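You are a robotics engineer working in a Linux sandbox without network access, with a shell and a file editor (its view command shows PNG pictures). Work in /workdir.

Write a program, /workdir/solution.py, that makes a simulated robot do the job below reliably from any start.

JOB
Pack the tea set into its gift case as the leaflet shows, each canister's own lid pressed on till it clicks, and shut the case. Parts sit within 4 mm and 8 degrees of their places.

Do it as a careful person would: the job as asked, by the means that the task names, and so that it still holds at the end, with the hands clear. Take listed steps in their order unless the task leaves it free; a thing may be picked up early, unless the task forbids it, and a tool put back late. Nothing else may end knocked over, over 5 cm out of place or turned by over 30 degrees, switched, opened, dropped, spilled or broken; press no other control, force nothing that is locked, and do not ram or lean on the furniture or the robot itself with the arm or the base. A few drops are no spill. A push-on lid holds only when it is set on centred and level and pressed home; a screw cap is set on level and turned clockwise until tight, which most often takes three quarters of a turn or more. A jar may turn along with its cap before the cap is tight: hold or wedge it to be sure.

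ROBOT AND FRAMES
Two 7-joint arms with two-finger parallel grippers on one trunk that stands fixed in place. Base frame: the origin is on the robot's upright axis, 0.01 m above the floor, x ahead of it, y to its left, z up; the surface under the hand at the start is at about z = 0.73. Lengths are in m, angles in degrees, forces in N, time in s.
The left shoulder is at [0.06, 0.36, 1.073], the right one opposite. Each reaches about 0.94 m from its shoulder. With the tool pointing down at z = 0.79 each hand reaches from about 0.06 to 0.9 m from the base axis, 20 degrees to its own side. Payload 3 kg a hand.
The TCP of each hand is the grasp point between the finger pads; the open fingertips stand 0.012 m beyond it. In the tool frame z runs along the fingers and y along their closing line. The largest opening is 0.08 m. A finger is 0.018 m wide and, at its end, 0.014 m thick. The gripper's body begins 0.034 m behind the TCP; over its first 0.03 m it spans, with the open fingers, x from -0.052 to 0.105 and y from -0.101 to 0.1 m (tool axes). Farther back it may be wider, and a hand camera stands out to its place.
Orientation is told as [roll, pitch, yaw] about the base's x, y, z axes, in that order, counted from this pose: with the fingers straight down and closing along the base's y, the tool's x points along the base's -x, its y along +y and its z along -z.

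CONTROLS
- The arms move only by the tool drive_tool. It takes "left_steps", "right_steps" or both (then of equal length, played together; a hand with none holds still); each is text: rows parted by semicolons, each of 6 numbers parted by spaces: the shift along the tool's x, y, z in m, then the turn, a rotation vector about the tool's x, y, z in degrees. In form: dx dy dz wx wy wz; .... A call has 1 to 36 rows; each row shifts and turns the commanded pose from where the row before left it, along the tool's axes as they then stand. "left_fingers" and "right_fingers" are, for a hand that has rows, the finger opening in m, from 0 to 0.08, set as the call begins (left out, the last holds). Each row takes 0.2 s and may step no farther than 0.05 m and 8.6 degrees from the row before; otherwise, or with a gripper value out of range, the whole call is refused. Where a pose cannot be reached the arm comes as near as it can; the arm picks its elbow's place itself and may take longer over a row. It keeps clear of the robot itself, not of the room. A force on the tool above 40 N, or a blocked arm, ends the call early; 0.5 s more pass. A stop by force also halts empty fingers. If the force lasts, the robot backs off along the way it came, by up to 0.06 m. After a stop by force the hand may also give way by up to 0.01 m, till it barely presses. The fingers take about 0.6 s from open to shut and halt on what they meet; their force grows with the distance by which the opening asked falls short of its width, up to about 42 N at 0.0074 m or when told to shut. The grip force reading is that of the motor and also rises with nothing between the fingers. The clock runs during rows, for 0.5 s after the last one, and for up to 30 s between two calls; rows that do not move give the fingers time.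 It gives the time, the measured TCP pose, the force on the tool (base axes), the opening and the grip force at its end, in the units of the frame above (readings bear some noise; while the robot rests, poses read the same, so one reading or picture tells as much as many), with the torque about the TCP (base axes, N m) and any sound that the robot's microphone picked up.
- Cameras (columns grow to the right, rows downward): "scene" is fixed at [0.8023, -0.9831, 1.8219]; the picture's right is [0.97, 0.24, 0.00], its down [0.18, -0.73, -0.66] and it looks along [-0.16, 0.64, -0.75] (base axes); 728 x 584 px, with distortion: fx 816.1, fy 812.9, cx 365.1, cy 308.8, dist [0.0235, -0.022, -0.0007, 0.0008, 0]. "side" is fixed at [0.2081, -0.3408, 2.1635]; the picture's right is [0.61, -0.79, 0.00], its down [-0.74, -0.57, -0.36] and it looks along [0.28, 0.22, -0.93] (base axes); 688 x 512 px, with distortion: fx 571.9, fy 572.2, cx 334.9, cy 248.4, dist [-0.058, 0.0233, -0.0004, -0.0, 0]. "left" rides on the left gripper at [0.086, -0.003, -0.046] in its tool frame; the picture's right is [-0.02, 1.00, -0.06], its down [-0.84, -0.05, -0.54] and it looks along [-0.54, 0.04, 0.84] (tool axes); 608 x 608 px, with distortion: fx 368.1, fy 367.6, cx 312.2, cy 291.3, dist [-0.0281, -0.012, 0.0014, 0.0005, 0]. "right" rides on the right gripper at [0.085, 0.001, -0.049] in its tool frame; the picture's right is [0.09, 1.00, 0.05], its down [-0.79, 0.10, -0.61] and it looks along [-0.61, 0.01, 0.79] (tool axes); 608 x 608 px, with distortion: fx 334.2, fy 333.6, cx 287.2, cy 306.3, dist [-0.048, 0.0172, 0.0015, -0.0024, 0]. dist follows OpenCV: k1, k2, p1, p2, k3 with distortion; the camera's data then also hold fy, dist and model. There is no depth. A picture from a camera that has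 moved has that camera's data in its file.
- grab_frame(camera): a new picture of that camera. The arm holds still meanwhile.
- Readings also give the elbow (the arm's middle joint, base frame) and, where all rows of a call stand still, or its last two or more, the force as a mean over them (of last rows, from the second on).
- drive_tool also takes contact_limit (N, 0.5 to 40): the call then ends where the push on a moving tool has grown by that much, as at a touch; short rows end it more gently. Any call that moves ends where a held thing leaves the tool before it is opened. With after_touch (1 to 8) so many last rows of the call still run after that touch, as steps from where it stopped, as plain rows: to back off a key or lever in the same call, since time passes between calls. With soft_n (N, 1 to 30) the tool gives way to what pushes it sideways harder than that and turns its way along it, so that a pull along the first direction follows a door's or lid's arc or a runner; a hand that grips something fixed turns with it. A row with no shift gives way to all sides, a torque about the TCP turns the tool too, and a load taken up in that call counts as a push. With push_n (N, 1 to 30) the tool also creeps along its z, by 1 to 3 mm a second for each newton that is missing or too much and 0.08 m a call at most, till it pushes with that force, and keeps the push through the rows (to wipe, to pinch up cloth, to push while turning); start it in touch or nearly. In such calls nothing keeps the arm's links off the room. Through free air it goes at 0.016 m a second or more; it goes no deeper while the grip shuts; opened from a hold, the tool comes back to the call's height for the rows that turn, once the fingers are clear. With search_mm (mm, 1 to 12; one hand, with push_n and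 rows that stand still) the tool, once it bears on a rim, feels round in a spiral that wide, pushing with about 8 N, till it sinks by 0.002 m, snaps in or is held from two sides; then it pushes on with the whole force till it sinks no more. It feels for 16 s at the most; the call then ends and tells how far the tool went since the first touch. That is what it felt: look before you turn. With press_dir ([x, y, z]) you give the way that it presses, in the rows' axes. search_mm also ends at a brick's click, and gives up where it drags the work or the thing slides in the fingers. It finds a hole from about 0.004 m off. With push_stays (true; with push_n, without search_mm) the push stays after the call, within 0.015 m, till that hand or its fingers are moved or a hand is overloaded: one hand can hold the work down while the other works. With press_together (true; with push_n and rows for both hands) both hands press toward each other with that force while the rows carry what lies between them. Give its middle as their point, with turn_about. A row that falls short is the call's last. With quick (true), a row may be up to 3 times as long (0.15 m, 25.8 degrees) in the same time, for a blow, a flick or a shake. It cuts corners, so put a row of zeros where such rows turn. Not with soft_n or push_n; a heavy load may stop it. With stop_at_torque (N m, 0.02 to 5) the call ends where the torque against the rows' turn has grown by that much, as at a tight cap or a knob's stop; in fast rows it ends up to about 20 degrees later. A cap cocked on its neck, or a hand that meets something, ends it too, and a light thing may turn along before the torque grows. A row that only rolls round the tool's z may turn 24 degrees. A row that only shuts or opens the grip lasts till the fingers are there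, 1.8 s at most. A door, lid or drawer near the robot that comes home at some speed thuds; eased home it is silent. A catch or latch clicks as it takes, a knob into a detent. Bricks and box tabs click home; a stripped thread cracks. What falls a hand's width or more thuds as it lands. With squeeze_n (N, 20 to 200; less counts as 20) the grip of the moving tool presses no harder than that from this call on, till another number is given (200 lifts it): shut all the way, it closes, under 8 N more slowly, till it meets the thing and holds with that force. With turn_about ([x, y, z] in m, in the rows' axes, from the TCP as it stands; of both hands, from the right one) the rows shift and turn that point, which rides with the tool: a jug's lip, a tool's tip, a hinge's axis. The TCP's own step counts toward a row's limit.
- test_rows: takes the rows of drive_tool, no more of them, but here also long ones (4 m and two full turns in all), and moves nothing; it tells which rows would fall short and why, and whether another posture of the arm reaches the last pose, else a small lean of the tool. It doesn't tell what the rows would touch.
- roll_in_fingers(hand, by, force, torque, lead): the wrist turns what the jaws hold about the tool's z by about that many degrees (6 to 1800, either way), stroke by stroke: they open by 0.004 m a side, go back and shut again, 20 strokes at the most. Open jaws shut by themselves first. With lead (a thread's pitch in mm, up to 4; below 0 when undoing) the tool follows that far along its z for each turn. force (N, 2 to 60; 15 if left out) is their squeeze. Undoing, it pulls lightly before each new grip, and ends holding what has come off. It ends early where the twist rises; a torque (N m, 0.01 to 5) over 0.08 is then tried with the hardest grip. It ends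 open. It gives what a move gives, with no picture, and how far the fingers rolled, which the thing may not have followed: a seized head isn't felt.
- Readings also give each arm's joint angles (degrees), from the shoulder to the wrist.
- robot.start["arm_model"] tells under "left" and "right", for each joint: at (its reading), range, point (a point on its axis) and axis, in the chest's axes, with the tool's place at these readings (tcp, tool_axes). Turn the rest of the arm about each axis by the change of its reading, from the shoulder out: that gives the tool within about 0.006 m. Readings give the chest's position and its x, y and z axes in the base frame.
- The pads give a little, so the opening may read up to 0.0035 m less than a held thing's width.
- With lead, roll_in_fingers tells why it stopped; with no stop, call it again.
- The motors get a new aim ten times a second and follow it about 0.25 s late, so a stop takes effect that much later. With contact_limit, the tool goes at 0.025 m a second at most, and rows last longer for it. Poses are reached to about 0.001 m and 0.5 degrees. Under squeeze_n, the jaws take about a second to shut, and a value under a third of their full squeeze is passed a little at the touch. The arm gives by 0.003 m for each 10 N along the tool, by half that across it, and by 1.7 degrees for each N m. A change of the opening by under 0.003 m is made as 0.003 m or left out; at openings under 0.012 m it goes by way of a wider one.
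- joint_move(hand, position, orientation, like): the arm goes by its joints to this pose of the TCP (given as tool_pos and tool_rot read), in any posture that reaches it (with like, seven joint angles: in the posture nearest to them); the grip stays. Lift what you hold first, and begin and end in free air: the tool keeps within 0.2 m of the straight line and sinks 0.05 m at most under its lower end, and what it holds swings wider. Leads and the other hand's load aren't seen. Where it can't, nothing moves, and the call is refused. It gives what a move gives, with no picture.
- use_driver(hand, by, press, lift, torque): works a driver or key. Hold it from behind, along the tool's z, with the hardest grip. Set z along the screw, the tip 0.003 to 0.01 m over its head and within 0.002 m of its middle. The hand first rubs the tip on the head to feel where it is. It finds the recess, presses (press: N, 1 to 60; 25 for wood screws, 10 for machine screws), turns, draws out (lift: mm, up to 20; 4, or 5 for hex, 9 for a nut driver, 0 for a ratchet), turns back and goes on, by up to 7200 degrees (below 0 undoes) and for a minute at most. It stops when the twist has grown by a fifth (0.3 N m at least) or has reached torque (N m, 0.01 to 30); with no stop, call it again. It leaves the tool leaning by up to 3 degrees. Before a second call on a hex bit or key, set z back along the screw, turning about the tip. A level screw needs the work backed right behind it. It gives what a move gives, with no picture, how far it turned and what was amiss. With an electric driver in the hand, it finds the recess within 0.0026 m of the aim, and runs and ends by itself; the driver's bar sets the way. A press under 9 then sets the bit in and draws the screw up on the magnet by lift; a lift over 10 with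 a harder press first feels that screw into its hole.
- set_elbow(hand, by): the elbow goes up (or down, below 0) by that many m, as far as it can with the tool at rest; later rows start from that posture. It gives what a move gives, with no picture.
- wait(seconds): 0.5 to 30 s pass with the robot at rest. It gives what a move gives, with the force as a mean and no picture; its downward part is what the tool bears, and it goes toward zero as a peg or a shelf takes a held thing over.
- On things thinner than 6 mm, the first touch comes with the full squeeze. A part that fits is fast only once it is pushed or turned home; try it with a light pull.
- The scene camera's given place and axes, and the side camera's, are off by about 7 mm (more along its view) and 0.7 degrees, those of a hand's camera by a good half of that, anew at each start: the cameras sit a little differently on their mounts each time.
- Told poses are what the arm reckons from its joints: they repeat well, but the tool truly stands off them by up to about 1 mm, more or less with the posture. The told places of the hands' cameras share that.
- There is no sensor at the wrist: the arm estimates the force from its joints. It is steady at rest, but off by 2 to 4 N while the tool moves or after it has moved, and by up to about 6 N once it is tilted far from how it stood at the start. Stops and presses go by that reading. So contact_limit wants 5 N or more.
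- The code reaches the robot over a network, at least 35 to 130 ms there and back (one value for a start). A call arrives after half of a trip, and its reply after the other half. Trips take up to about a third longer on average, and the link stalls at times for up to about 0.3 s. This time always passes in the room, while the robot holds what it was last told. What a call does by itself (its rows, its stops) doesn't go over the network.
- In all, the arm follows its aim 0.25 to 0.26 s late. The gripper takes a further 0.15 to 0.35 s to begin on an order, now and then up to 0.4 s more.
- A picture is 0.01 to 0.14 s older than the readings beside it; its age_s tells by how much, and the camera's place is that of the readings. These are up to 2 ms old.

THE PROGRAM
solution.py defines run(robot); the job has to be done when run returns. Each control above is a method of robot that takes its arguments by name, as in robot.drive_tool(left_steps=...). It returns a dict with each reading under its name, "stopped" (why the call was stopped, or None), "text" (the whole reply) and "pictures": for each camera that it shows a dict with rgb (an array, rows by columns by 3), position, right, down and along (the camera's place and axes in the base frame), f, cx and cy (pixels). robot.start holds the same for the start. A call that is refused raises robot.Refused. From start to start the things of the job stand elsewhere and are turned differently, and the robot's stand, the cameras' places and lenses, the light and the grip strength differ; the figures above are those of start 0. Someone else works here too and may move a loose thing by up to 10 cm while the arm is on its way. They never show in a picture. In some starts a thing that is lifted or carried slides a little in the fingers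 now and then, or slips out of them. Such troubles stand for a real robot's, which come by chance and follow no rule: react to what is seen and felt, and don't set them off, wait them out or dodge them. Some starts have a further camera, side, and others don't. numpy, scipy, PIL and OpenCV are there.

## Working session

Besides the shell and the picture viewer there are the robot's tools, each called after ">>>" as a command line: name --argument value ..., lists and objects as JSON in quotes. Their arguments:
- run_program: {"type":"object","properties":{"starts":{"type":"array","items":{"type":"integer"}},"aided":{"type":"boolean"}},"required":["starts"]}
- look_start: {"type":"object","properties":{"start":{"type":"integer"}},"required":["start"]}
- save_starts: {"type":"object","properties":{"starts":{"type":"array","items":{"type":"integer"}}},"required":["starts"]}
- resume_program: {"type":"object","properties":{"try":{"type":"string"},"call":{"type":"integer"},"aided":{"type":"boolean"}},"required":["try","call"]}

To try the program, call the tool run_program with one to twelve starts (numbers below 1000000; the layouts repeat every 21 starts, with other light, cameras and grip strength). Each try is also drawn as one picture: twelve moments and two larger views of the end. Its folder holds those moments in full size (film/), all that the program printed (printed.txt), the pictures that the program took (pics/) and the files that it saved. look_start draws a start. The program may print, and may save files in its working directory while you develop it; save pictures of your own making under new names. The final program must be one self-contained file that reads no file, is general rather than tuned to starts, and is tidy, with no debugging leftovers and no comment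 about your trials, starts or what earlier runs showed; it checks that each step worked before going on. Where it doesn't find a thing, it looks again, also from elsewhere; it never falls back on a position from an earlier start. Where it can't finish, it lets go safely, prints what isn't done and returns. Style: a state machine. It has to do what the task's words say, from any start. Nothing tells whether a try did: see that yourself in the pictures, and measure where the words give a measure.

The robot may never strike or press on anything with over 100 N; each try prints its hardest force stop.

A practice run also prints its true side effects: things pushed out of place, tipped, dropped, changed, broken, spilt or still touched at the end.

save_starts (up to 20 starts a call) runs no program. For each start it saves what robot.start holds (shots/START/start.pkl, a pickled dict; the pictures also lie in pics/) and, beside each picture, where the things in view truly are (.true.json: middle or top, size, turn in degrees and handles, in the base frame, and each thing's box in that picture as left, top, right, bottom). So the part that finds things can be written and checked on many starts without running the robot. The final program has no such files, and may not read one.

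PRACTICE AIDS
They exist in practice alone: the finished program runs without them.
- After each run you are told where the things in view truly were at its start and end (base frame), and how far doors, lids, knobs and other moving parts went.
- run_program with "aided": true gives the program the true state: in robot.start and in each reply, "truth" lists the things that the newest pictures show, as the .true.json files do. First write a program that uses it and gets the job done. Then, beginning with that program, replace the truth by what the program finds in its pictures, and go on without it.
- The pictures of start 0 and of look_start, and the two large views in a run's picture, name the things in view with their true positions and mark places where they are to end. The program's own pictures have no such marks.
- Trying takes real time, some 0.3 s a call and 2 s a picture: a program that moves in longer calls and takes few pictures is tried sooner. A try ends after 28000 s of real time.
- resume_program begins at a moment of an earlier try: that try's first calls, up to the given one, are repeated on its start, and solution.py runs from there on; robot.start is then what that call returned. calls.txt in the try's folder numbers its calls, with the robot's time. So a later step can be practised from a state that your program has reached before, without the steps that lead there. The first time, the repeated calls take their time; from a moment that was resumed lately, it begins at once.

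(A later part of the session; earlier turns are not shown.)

>>> run_program --starts '[1]' --aided true

```text
start 1: the program crashed; ended at 77 s after 48 calls; force stops 0; side effects: none; picture: runs/013_start1/film.png
truly, at the start (base frame, m): wooden gift case middle [0.499, 0.17, 0.751], turned -16.0 degrees; small clay teapot middle [0.638, 0.552, 0.759], turned -102.0 degrees; small clay lid middle [0.512, 0.439, 0.747], turned -139.0 degrees; green serving beaker middle [0.685, -0.154, 0.763], turned 90.0 degrees; tea strainer middle [0.474, 0.513, 0.749], turned 47.0 degrees; white tasting cup middle [0.72, 0.198, 0.756], turned -59.0 degrees; white tasting cup middle [0.808, 0.272, 0.756], turned 44.0 degrees; white tasting cup middle [0.6, -0.036, 0.756], turned -88.0 degrees; green tasting cup middle [0.801, 0.1, 0.756], turned -151.0 degrees; green tasting cup middle [0.699, -0.066, 0.756], turned 157.0 degrees; green tasting cup middle [0.346, 0.514, 0.756], turned 149.0 degrees; red tea canister middle [0.601, -0.2, 0.765], turned 46.0 degrees; black tea canister middle [0.572, 0.513, 0.765], turned 2.0 degrees; blue tea canister middle [0.567, 0.663, 0.765], turned 165.0 degrees; red canister lid middle [0.394, -0.091, 0.743], turned -23.0 degrees; black canister lid middle [0.84, 0.039, 0.743], turned -125.0 degrees
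truly, at the end (base frame, m): wooden gift case middle [0.499, 0.17, 0.751], turned -16.0 degrees; small clay teapot middle [0.638, 0.552, 0.759], turned -102.0 degrees; small clay lid middle [0.512, 0.439, 0.747], turned -139.0 degrees; green serving beaker middle [0.685, -0.154, 0.763], turned 90.0 degrees; tea strainer middle [0.474, 0.513, 0.749], turned 47.0 degrees; white tasting cup middle [0.72, 0.198, 0.756], turned -59.0 degrees; white tasting cup middle [0.808, 0.272, 0.756], turned 44.0 degrees; white tasting cup middle [0.6, -0.036, 0.756], turned -88.0 degrees; green tasting cup middle [0.801, 0.1, 0.756], turned -151.0 degrees; green tasting cup middle [0.699, -0.066, 0.756], turned 157.0 degrees; green tasting cup middle [0.346, 0.514, 0.756], turned 149.0 degrees; red tea canister middle [0.601, -0.2, 0.765], turned 46.0 degrees; black tea canister middle [0.572, 0.513, 0.765], turned 2.0 degrees; blue tea canister middle [0.567, 0.663, 0.765], turned 165.0 degrees; red canister lid middle [0.394, -0.091, 0.743], turned -23.0 degrees; black canister lid middle [0.84, 0.039, 0.743], turned -125.0 degrees
Traceback (most recent call last):
  File "solution.py", line 1997, in run
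    try: _run(r)
         ~~~~^^^
  File "solution.py", line 1937, in run
    Packer(robot).run()
    ~~~~~~~~~~~~~~~~~^^
  File "solution.py", line 1832, in run
    state = state()
  File "solution.py", line 1950, in g
    r=f(*a,**k)
  File "solution.py", line 1835, in survey
    views = self.first_look()
  File "solution.py", line 1652, in first_look
    return self.study_case(views, 0.3)
           ~~~~~~~~~~~~~~~^^^^^^^^^^^^
  File "solution.py", line 1662, in study_case
    raise Trouble("the wells of the case don't show as they should")
<run_path>.Trouble: the wells of the case don't show as they should

Traceback (most recent call last):
  File "solution.py", line 1997, in run
    try: _run(r)
         ~~~~^^^
  File "solution.py", line 1937, in run
    Packer(robot).run()
    ~~~~~~~~~~~~~~~~~^^
  File "solution.py", line 1832, in run
    state = state()
  File "solution.py", line 1950, in g
    r=f(*a,**k)
  File "solution.py", line 1835, in survey
    views = self.first_look()
  File "solution.py", line 1652, in first_look
    return self.study_case(views, 0.3)
           ~~~~~~~~~~~~~~~^^^^^^^^^^^^
  File "solution.py", line 1662, in study_case
    raise Trouble("the wells of the case don't show as they should")
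<run_path>.Trouble: the wells of the case don't show as they should
```

```bash
cd /workdir && ls && wc -l src/*.py dev/*.py && cat build.py
```

```text
ba0.pkl
ba0.py
base.py
build.py
core.py
dev
f1.txt
f2.txt
feas.py
geo0.py
ld.py
mont.py
pics
prof.py
prof2.py
prof3.py
runs
sc.py
shots
solution.py
src
start0
t1.py
t2.py
tr.py
view
   122 src/00_head.py
   154 src/10_view.py
   213 src/20_case.py
   230 src/30_parts.py
   218 src/40_search.py
    97 src/50_arm.py
    88 src/60_hand.py
   134 src/65_scene.py
   303 src/70_plan.py
   110 src/80_worker.py
   127 src/85_handler.py
   119 src/90_packer.py
    52 dev/collect.py
    23 dev/exp1.py
    32 dev/exp2.py
     5 dev/exp3.py
    35 dev/log.py
    22 dev/rec.py
     8 dev/survey.py
  2092 total
import sys,glob
parts=[open(f).read().strip('\n') for f in sorted(glob.glob('/workdir/src/*.py'))]
open('/workdir/core.py','w').write('\n\n\n'.join(parts)+'\n')
if sys.argv[1:]!=['core']:
    parts+=[open(f'/workdir/dev/{a}.py').read() for a in sys.argv[1:]]
    open('/workdir/solution.py','w').write('\n\n\n'.join(parts).rstrip('\n')+'\n')
```

```bash
cd /workdir && cat src/00_head.py src/10_view.py src/20_case.py
```

```text
"""Pack the tea set into its gift case and shut the case.

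The hand cameras are calibrated on the wells of the case.  Every part is found
by fitting its outline to the pictures: on the table, in the fingers and in its
seat.  Moves are checked against a sphere model of the arm.  A state machine
(class Packer) takes the steps in the order of the leaflet.

Lengths are in metres and angles in degrees; tables of shapes are in mm at the
set's nominal size.
"""
import copy
import itertools

import cv2
import numpy as np
from scipy import ndimage
from scipy.optimize import least_squares, linear_sum_assignment
from scipy.spatial.distance import cdist
from scipy.spatial.transform import Rotation

MM = 1e-3
UP = np.array([0.0, 0.0, 1.0])
TOOL_DOWN = np.diag([-1.0, 1.0, -1.0])
TABLE_GUESS = 0.74


# ---------------------------------------------------------------- geometry

def unit(v):
    v = np.asarray(v, float)
    return v / np.maximum(np.linalg.norm(v, axis=-1, keepdims=True), 1e-12)


def length(v):
    return np.sqrt(np.einsum("...i,...i", v, v))


def wrap(angle):
    return (angle + 180.0) % 360.0 - 180.0


def turn(axis, angle):
    """Rotation matrix about 'x', 'y' or 'z'."""
    return Rotation.from_euler(axis, angle, degrees=True).as_matrix()


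def spin(rotvec):
    """Rotation matrix of a rotation vector in radians."""
    return Rotation.from_rotvec(rotvec).as_matrix()


def rotvec(matrix):
    return Rotation.from_matrix(matrix).as_rotvec()


def pose(position=(0, 0, 0), axes=np.eye(3)):
    frame = np.eye(4)
    frame[:3, :3], frame[:3, 3] = axes, position
    return frame


def tool_pose(position, yaw=0.0, pitch=0.0, roll=0.0):
    axes = Rotation.from_euler("xyz", [roll, pitch, yaw], degrees=True).as_matrix()
    return pose(position, axes @ TOOL_DOWN)


def shifted(frame, by):
    frame = np.array(frame)
    frame[..., :3, 3] += by
    return frame


def to_world(frame, points):
    return np.asarray(points, float) @ frame[:3, :3].T + frame[:3, 3]


def carried(frames, points):
    """The points as each of many frames carries them."""
    return points @ frames[:, :3, :3].transpose(0, 2, 1) + frames[:, None, :3, 3]


def to_local(frame, points):
    return (np.asarray(points, float) - frame[:3, 3]) @ frame[:3, :3]


def heading(direction):
    return np.degrees(np.arctan2(direction[1], direction[0]))


def gap(a, b):
    """Distance and angle between two poses."""
    return length(a[:3, 3] - b[:3, 3]), np.degrees(length(rotvec(a[:3, :3].T @ b[:3, :3])))


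def between(a, b, step, angle_step):
    """Evenly spaced poses after a, up to and including b."""
    distance, angle = gap(a, b)
    count = int(max(1, np.ceil(distance / step - 1e-6), np.ceil(angle / angle_step - 1e-6)))
    swing = rotvec(a[:3, :3].T @ b[:3, :3])
    return [pose(a[:3, 3] + t * (b[:3, 3] - a[:3, 3]), a[:3, :3] @ spin(t * swing))
            for t in np.arange(1, count + 1) / count]


def circle(count):
    angle = np.arange(count) * 2 * np.pi / count
    return np.stack([np.cos(angle), np.sin(angle), np.zeros(count)], axis=1)


def corners(low, high):
    return np.array(list(itertools.product(*zip(low, high))), float)


def box_distance(points, low, high):
    """Signed distance from points to a box along the axes."""
    beyond = np.maximum(low - points, points - high)
    deepest = np.maximum(np.maximum(beyond[..., 0], beyond[..., 1]), beyond[..., -1])
    return length(np.maximum(beyond, 0)) + np.minimum(deepest, 0)


def softened(residuals, scale):
    """Residuals whose squares sum to a Cauchy loss, so that outliers count little."""
    return np.sign(residuals) * scale * np.sqrt(np.log1p((residuals / scale) ** 2))
# ---------------------------------------------------------------- pictures

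def camera_pose(picture):
    u, _, vt = np.linalg.svd(np.stack([picture["right"], picture["down"], picture["along"]], axis=1))
    return pose(picture["position"], u @ vt)


class Mount:
    """Where a camera sits on its hand: as told, and the correction found for that."""

    def __init__(self, picture, tool):
        self.told = np.linalg.inv(tool) @ camera_pose(picture)
        self.correction = np.zeros(6)
        self.table_colour = None

    def aimed(self, target, distance, yaw, pitch):
        """Tool pose that shows the target in the part of the picture free of the fingers."""
        sight = unit(self.told[:3, 2] - 0.2 * self.told[:3, 1])
        tool = tool_pose(target, yaw, pitch)
        return shifted(tool, -tool[:3, :3] @ (self.told[:3, 3] + distance * sight))


class View:
    """One picture of a hand camera with its geometry."""

    def __init__(self, picture, mount, opening):
        self.rgb = np.asarray(picture["rgb"])[..., :3].astype(np.float32)
        self.size = np.array(self.rgb.shape[1::-1])
        self.focal = np.array([picture["f"], picture.get("fy", picture["f"])])
        self.middle = np.array([picture["cx"], picture["cy"]])
        self.lens = np.array(picture.get("dist", np.zeros(5)), float)
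        self.told = camera_pose(picture)
        self.mount = mount
        self.tool = self.told @ np.linalg.inv(mount.told)
        self.adjust(mount.correction)
        self.open_area = self._outside_gripper(opening)
        self.lifted = 16 * np.sqrt(self.rgb + 12)
        self.faint = max(1.5, 2.5 * float(np.median(np.sqrt(gradient_tensor(self.lifted)[1]))))
        self._fields = {}

    def adjust(self, correction):
        self.frame = self.told @ pose(correction[:3], spin(correction[3:]))
        self.eye = self.frame[:3, 3]

    def project(self, points):
        local = to_local(self.frame, points)
        depth = np.maximum(local[..., 2], 1e-4)
        x, y = np.clip(local[..., 0] / depth, -1.5, 1.5), np.clip(local[..., 1] / depth, -1.5, 1.5)
        k1, k2, p1, p2, k3 = self.lens
        rr = np.minimum(x * x + y * y, 2.4)
        gain = 1 + rr * (k1 + rr * (k2 + rr * k3))
        bent = np.stack([x * gain + 2 * p1 * x * y + p2 * (rr + 2 * x * x),
                         y * gain + 2 * p2 * x * y + p1 * (rr + 2 * y * y)], axis=-1)
        return bent * self.focal + self.middle

    def normals(self, points, tangents):
        """Pixels of points on a curve, and the curve's normals in the picture."""
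        pixels = self.project(points)
        along = unit(self.project(points + 0.2 * MM * tangents) - pixels)
        return pixels, np.stack([-along[:, 1], along[:, 0]], axis=1)

    def blank(self, image, solid):
        """Set the image to zero where it shows the convex solid with these corners."""
        points = np.vstack([solid + t * (solid[:, None] - solid) for t in (0.3, 0.5)]).reshape(-1, 3)
        points = points[to_local(self.frame, points)[:, 2] > 0]
        if len(points):
            cv2.fillConvexPoly(image, cv2.convexHull(np.round(self.project(points)).astype(np.int32)), 0)

    def _outside_gripper(self, opening):
        area = np.ones(self.rgb.shape[:2], np.uint8)
        half = opening / 2 / MM
        solids = [corners((-20, -104, -60), (21, 104, -33))]
        for side in (1, -1):
            tip = corners((-10, half - 1, -7), (10, half + 16, 13))
            root = corners((-11, half + 11, -40), (11, half + 27, -21))
            neck = np.vstack([corners((-10, half + 6, -7), (10, half + 16, -5)), root])
            solids += [tip * (1, side, 1), neck * (1, side, 1)]
        for solid in solids:
            self.blank(area, to_world(self.tool, solid * MM))
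        margin = 7 if self.mount.correction.any() else 25
        return cv2.erode(area, np.ones((margin, margin), np.uint8))

    def shows(self, pixels):
        """Which pixels lie in the picture and clear of the hand's own gripper."""
        inside = ((pixels > 4) & (pixels < self.size - 5)).all(axis=-1)
        at = np.clip(np.round(pixels), 0, self.size - 1).astype(int)
        return inside & (self.open_area[at[..., 1], at[..., 0]] > 0)

    def edge_field(self, blur=0):
        """Direction and clearness of the edge at each pixel, as in edge_field."""
        if blur not in self._fields:
            self._fields[blur] = (cv2.GaussianBlur(self.edge_field(), (0, 0), blur) if blur
                                  else edge_field(self.lifted, self.faint))
        return self._fields[blur]

    def yellowness(self):
        return self.rgb[..., :2].mean(axis=2) - self.rgb[..., 2]


def sample(image, pixels):
    """The image's values at a list or a grid of pixels."""
    grid = np.asarray(pixels, np.float32)
    if grid.size == 0:
        return np.zeros(grid.shape[:-1] + image.shape[2:], np.float32)
    if grid.ndim == 2:
        return sample(image, grid[None])[0]
    return cv2.remap(image, grid, None, cv2.INTER_LINEAR, borderMode=cv2.BORDER_REPLICATE)


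def gradient_tensor(image):
    """The squared colour gradient at each pixel: as a vector at twice its angle, and its size."""
    smooth = cv2.GaussianBlur(image, (0, 0), 0.7)
    across, down = (cv2.Sobel(smooth, cv2.CV_32F, dx, 1 - dx, scale=1 / 8) for dx in (1, 0))
    add = np.ones((1, 3), np.float32)
    xx, yy, xy = (cv2.transform(a * b, add) for a, b in ((across, across), (down, down), (across, down)))
    return cv2.merge([xx - yy, 2 * xy]), xx + yy


def edge_field(image, faint):
    """Edge normals at twice their angle, of length near 1 on a clear edge and near 0 beside it."""
    doubled, energy = gradient_tensor(image)
    nearby = cv2.dilate(energy, np.ones((3, 3), np.uint8))
    return doubled / (0.5 * energy + 0.5 * nearby + faint ** 2)[..., None]


PROFILE_STEP = 0.25


def slopes(image, pixels, normals, reach):
    """Offsets along the normals, and the image's slope at each of them."""
    count = int(np.ceil(reach / PROFILE_STEP))
    offsets = np.arange(-count - 6, count + 7) * PROFILE_STEP
    line = pixels[:, None] + normals[:, None] * offsets[None, :, None]
    aside = normals[:, None, ::-1] * (1, -1)
    values = sum(sample(image, line + k * aside) for k in (-1, 0, 1)) / 3
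    slope = ndimage.gaussian_filter1d(values, 0.6 / PROFILE_STEP, axis=1, order=1) / PROFILE_STEP
    return offsets[6:-6], slope[:, 6:-6]


def peaks(offsets, response):
    """Offset and height of the best peak in each row; height 0 where there is none."""
    left, mid, right = response[:, :-2], response[:, 1:-1], response[:, 2:]
    is_peak = (mid >= left) & (mid > right)
    worth = np.where(is_peak, mid, 0) * np.exp(-0.5 * (offsets[1:-1] / offsets[-1]) ** 2)
    at = np.arange(len(response)), worth.argmax(axis=1)
    bend = np.minimum(left[at] - 2 * mid[at] + right[at], -1e-9)
    fine = np.clip(0.5 * (left[at] - right[at]) / bend, -1, 1)
    return offsets[1:-1][at[1]] + PROFILE_STEP * fine, np.where(is_peak[at], mid[at], 0)


def flat_grid(low, high, step, height):
    """Points of a level plane; the first index runs along x, the second along y."""
    x, y = np.meshgrid(np.arange(low[0], high[0], step), np.arange(low[1], high[1], step), indexing="ij")
    return np.stack([x, y, np.full_like(x, height)], axis=-1)
# ---------------------------------------------------------------- the case
# Its frame lies in the middle of the insert's top face, with y toward the hinge.

WELLS = np.array([  # x, y, radius
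    (-79, 64, 35.1), (37, 66, 27.9),
    (-109, -12, 22.85), (-39, -12, 22.85), (31, -12, 22.85),
    (-109, -78, 22.8), (-39, -78, 22.8), (31, -78, 22.8),
    (109, 72, 22.65), (109, 0, 22.65), (109, -72, 22.65)])
CASE_BOX = np.array([(-150, -115, -28), (150, 115, 4)], float)
HINGE = np.array([0, 115.5, 4.5])
# Boxes of the lid, from the hinge, as they lie when it is shut.
LID_BOX = np.array([(-150, -230, 0), (150, 0, 53)], float)
LID_TAB = np.array([(-27, -249, 16), (27, -230, 26)], float)
LID_BOARDS = np.array([[(-150, -230, 47), (150, 0, 53)],
                       [(-150, -230, 0), (150, -224, 53)], [(-150, -6, 0), (150, 0, 53)],
                       [(-150, -230, 0), (-144, 0, 53)], [(144, -230, 0), (150, 0, 53)], LID_TAB], float)
LID_WINDOW = np.array([[(-140, -220, 0), (140, -10, 1)], [(-133, -213, 50), (133, -17, 51)]], float)
WORK_AREA = np.array([(0.15, -0.75), (1.15, 0.95)])


class Case:
    def __init__(self, position, yaw, scale=1.0):
        self.state = np.array([*position, np.radians(yaw), scale], float)
        self.lid_angle = None

    @property
    def frame(self):
        return pose(self.state[:3], spin(UP * self.state[3]))

    @property
    def yaw(self):
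        return np.degrees(self.state[3])

    @property
    def mm(self):
        """A nominal millimetre of this set, in metres."""
        return self.state[4] * MM

    @property
    def table(self):
        return self.state[2] + CASE_BOX[0, 2] * self.mm

    def at(self, points):
        return to_world(self.frame, np.asarray(points, float) * self.mm)

    def lid_frame(self, angle=None):
        return self.frame @ pose(HINGE * self.mm, turn("x", -(self.lid_angle if angle is None else angle)))

    def base_distance(self, points):
        return box_distance(to_local(self.frame, points), *CASE_BOX * self.mm)

    def distance(self, points):
        """Distance to the lid and to the walls round the insert."""
        local = to_local(self.lid_frame(), points) / self.mm
        to_lid = box_distance(local, LID_BOARDS.min(axis=(0, 1)), LID_BOARDS.max(axis=(0, 1)))
        near = to_lid < 90
        to_lid[near] = np.min([box_distance(local[near], *board) for board in LID_BOARDS], axis=0)
        local = to_local(self.frame, points) / self.mm
        across = np.stack([box_distance(local[..., :2], *CASE_BOX[:, :2]), local[..., 2]], axis=-1)
        return np.minimum(to_lid, box_distance(across, (-5, CASE_BOX[0, 2]), (0, CASE_BOX[1, 2]))) * self.mm

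    def moved(self, frame):
        other = Case(frame[:3, 3], heading(frame[:, 0]), self.state[4])
        other.lid_angle = self.lid_angle
        return other

    def _behind(self, frame, box, eye, points):
        start = to_local(frame, eye)
        run = to_local(frame, points) - start
        run = np.where(np.abs(run) < 1e-9, 1e-9, run)
        a, b = (box[0] * self.mm - start) / run, (box[1] * self.mm - start) / run
        enter, leave = np.minimum(a, b).max(axis=-1), np.maximum(a, b).min(axis=-1)
        return (enter < leave) & (enter < 1) & (leave > 0)

    def behind_lid(self, eye, points):
        if self.lid_angle is None:
            return np.zeros(points.shape[:-1], bool)
        frame = self.lid_frame()
        mouth, pane = (self._behind(frame, box, eye, points) for box in LID_WINDOW)
        return self._behind(frame, LID_BOX + [[-2], [2]], eye, points) & ~(mouth & pane)

    def hides(self, eye, points):
        base = CASE_BOX - [(0, 0, 0), (0, 0, 3)]
        return self.behind_lid(eye, points) | self._behind(self.frame, base, eye, points)

    def well_rims(self):
        """Points on the upper edges of the wells, and the directions along them."""
        ring = circle(36)
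        local = np.pad(WELLS[:, None, :2], ((0, 0), (0, 0), (0, 1))) + ring * WELLS[:, 2, None, None]
        along = np.tile(np.cross(UP, ring), (len(WELLS), 1)) @ self.frame[:3, :3].T
        return self.at(local.reshape(-1, 3)), along

    def match_wells(self, view, reach, hidden=None):
        """The well edges that a view shows: which rim points, at which pixels, with which normals."""
        points, along = self.well_rims()
        pixels, normals = view.normals(points, along)
        expected = view.shows(pixels) & ~self.behind_lid(view.eye, points)
        if hidden is not None:
            expected &= ~hidden(view.eye, points)
        offset, strength = peaks(*slopes(view.yellowness(), pixels, normals, reach))
        found = expected & (strength > 3)
        return found, (pixels + normals * offset[:, None])[found], normals[found], int(expected.sum())


def insert_pattern(yaw, scale, step):
    """What the insert looks like from above: +1 on the foam, -1 in the wells and around it."""
    reach = 0.225
    local = flat_grid((-reach, -reach), (reach + step / 2,) * 2, step, 0.0) @ turn("z", yaw) / (scale * MM)
    outside = np.maximum(np.abs(local[..., 0]) - 145, np.abs(local[..., 1]) - 110)
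    in_well = (length(local[..., None, :2] - WELLS[:, :2]) < WELLS[:, 2]).any(axis=-1)
    foam, border = (outside < 0) & ~in_well, (outside >= 0) & (outside < 15)
    return (foam / foam.sum() - 0.7 * in_well / in_well.sum() - 0.3 * border / border.sum()).astype(np.float32)


def find_case(views, height, scales=(0.96, 1.02, 1.08)):
    """The rough place of the case, from the pattern of its yellow insert; None if it isn't seen."""
    step = 0.005
    grid = flat_grid(WORK_AREA[0] - 0.1, WORK_AREA[1] + 0.1, step, height)
    total, count = np.zeros(grid.shape[:2], np.float32), np.zeros(grid.shape[:2], np.float32)
    for view in views:
        pixels = view.project(grid)
        red, green, blue = np.moveaxis(sample(view.rgb, pixels), -1, 0)
        yellow = np.clip((np.minimum(red, green) - blue) / (green + 25) * 5 - 0.7, 0, 1) * (red > 0.9 * green)
        weight = view.shows(pixels) / length(grid - view.eye) ** 4
        total += yellow * weight
        count += weight
    picture = total / np.maximum(count, 1e-6)
    best, found = 0.15, None
    for yaw, scale in itertools.product(range(-180, 180, 3), scales):
        pattern = insert_pattern(yaw, scale, step)
        _, score, _, (col, row) = cv2.minMaxLoc(cv2.matchTemplate(picture, pattern, cv2.TM_CCORR))
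        if score > best:
            best, found = score, Case(grid[row + len(pattern) // 2, col + len(pattern) // 2], yaw, scale)
    return found


def calibrate(case, views, hidden=None):
    """Fit the case and the camera mounts to the views; returns the share of well edges that agree."""
    mounts = list(dict.fromkeys(view.mount for view in views))
    first = 6 + 6 * len(mounts)
    spread = np.concatenate([[0.05, 0.05, 0.02, 1.0, 0.1, 1.0],
                             np.tile([0.003] * 3 + [0.006] * 3, len(mounts)),
                             np.tile([0.0004] * 3 + [0.0008] * 3, len(views))])
    centre = np.zeros(len(spread))
    centre[:5] = case.state
    centre[6:first] = np.concatenate([mount.correction for mount in mounts])
    x = np.zeros(len(spread))

    def apply(x):
        values = centre + x * spread
        case.state = values[:5]
        for mount, correction in zip(mounts, values[6:first].reshape(-1, 6)):
            mount.correction = correction
        for view, wobble in zip(views, values[first:].reshape(-1, 6)):
            view.adjust(view.mount.correction + wobble)
        return values[5]

    def misses(x, matches):
        edge_bias = apply(x)
        points = case.well_rims()[0]
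        return np.concatenate([((view.project(points[found]) - pixels) * normals).sum(axis=1) + edge_bias
                               for view, (found, pixels, normals, _) in zip(views, matches)])

    for reach in (12, 8, 4, 2, 2):
        apply(x)
        matches = [case.match_wells(view, reach, hidden) for view in views]
        x = least_squares(lambda x: np.concatenate([softened(misses(x, matches), 0.15 * reach) / 0.7, x]),
                          x, method="lm", max_nfev=8 * len(x)).x
    agreeing = (np.abs(misses(x, matches)) < 0.7).sum()
    return agreeing / max(1, sum(match[3] for match in matches))


def refit_case(case, view, hidden):
    """The case's frame as one close view shows it; None if the wells are not near where they were."""
    spread = np.array([0.003, 0.003, 0.0006, 0.015, 0])
    trial = copy.copy(case)

    def misses(x):
        trial.state = case.state + x * spread
        return ((view.project(trial.well_rims()[0][found]) - pixels) * normals).sum(axis=1) + x[4]

    x = np.zeros(5)
    for reach in (12, 5, 2.5):
        found, pixels, normals, expected = trial.match_wells(view, reach, hidden)
        if expected < 30:
            return case.frame
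        x = least_squares(lambda x: np.concatenate([softened(misses(x), 0.25 * reach) / 1.2, x]), x, method="lm").x
        agreeing = (np.abs(misses(x)) < 1.2).sum()
    return trial.frame if agreeing > 0.4 * expected else None


def measure_lid(case, views, angles):
    """The angle at which the lid's edges match the views best."""
    ends = corners(*LID_BOX)
    lines = [(a, b) for a, b in itertools.combinations(ends, 2) if (a != b).sum() == 1 and min(a[1], b[1]) < 0]
    local = np.vstack([np.linspace(a, b, int(length(b - a) / 8))[1:-1] for a, b in lines])
    along = np.vstack([np.tile(unit(b - a), (int(length(b - a) / 8) - 2, 1)) for a, b in lines])
    scores = []
    for angle in angles:
        frame = case.lid_frame(angle)
        points = to_world(frame, local * case.mm)
        total, count = 0.0, 30
        for view in views:
            eye = to_local(frame, view.eye) / case.mm
            facing = (((local == LID_BOX[0]) & (eye < LID_BOX[0])) | ((local == LID_BOX[1]) & (eye > LID_BOX[1])))
            pixels, normals = view.normals(points, along @ frame[:3, :3].T)
            seen = view.shows(pixels) & facing.any(axis=1)
            if seen.any():
                slope = length(slopes(view.rgb, pixels[seen], normals[seen], 1.0)[1]).mean(axis=1)
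                total += (slope / (slope + 6)).sum()
                count += seen.sum()
        scores.append(total / count)
    return float(angles[int(np.argmax(scores))])
```

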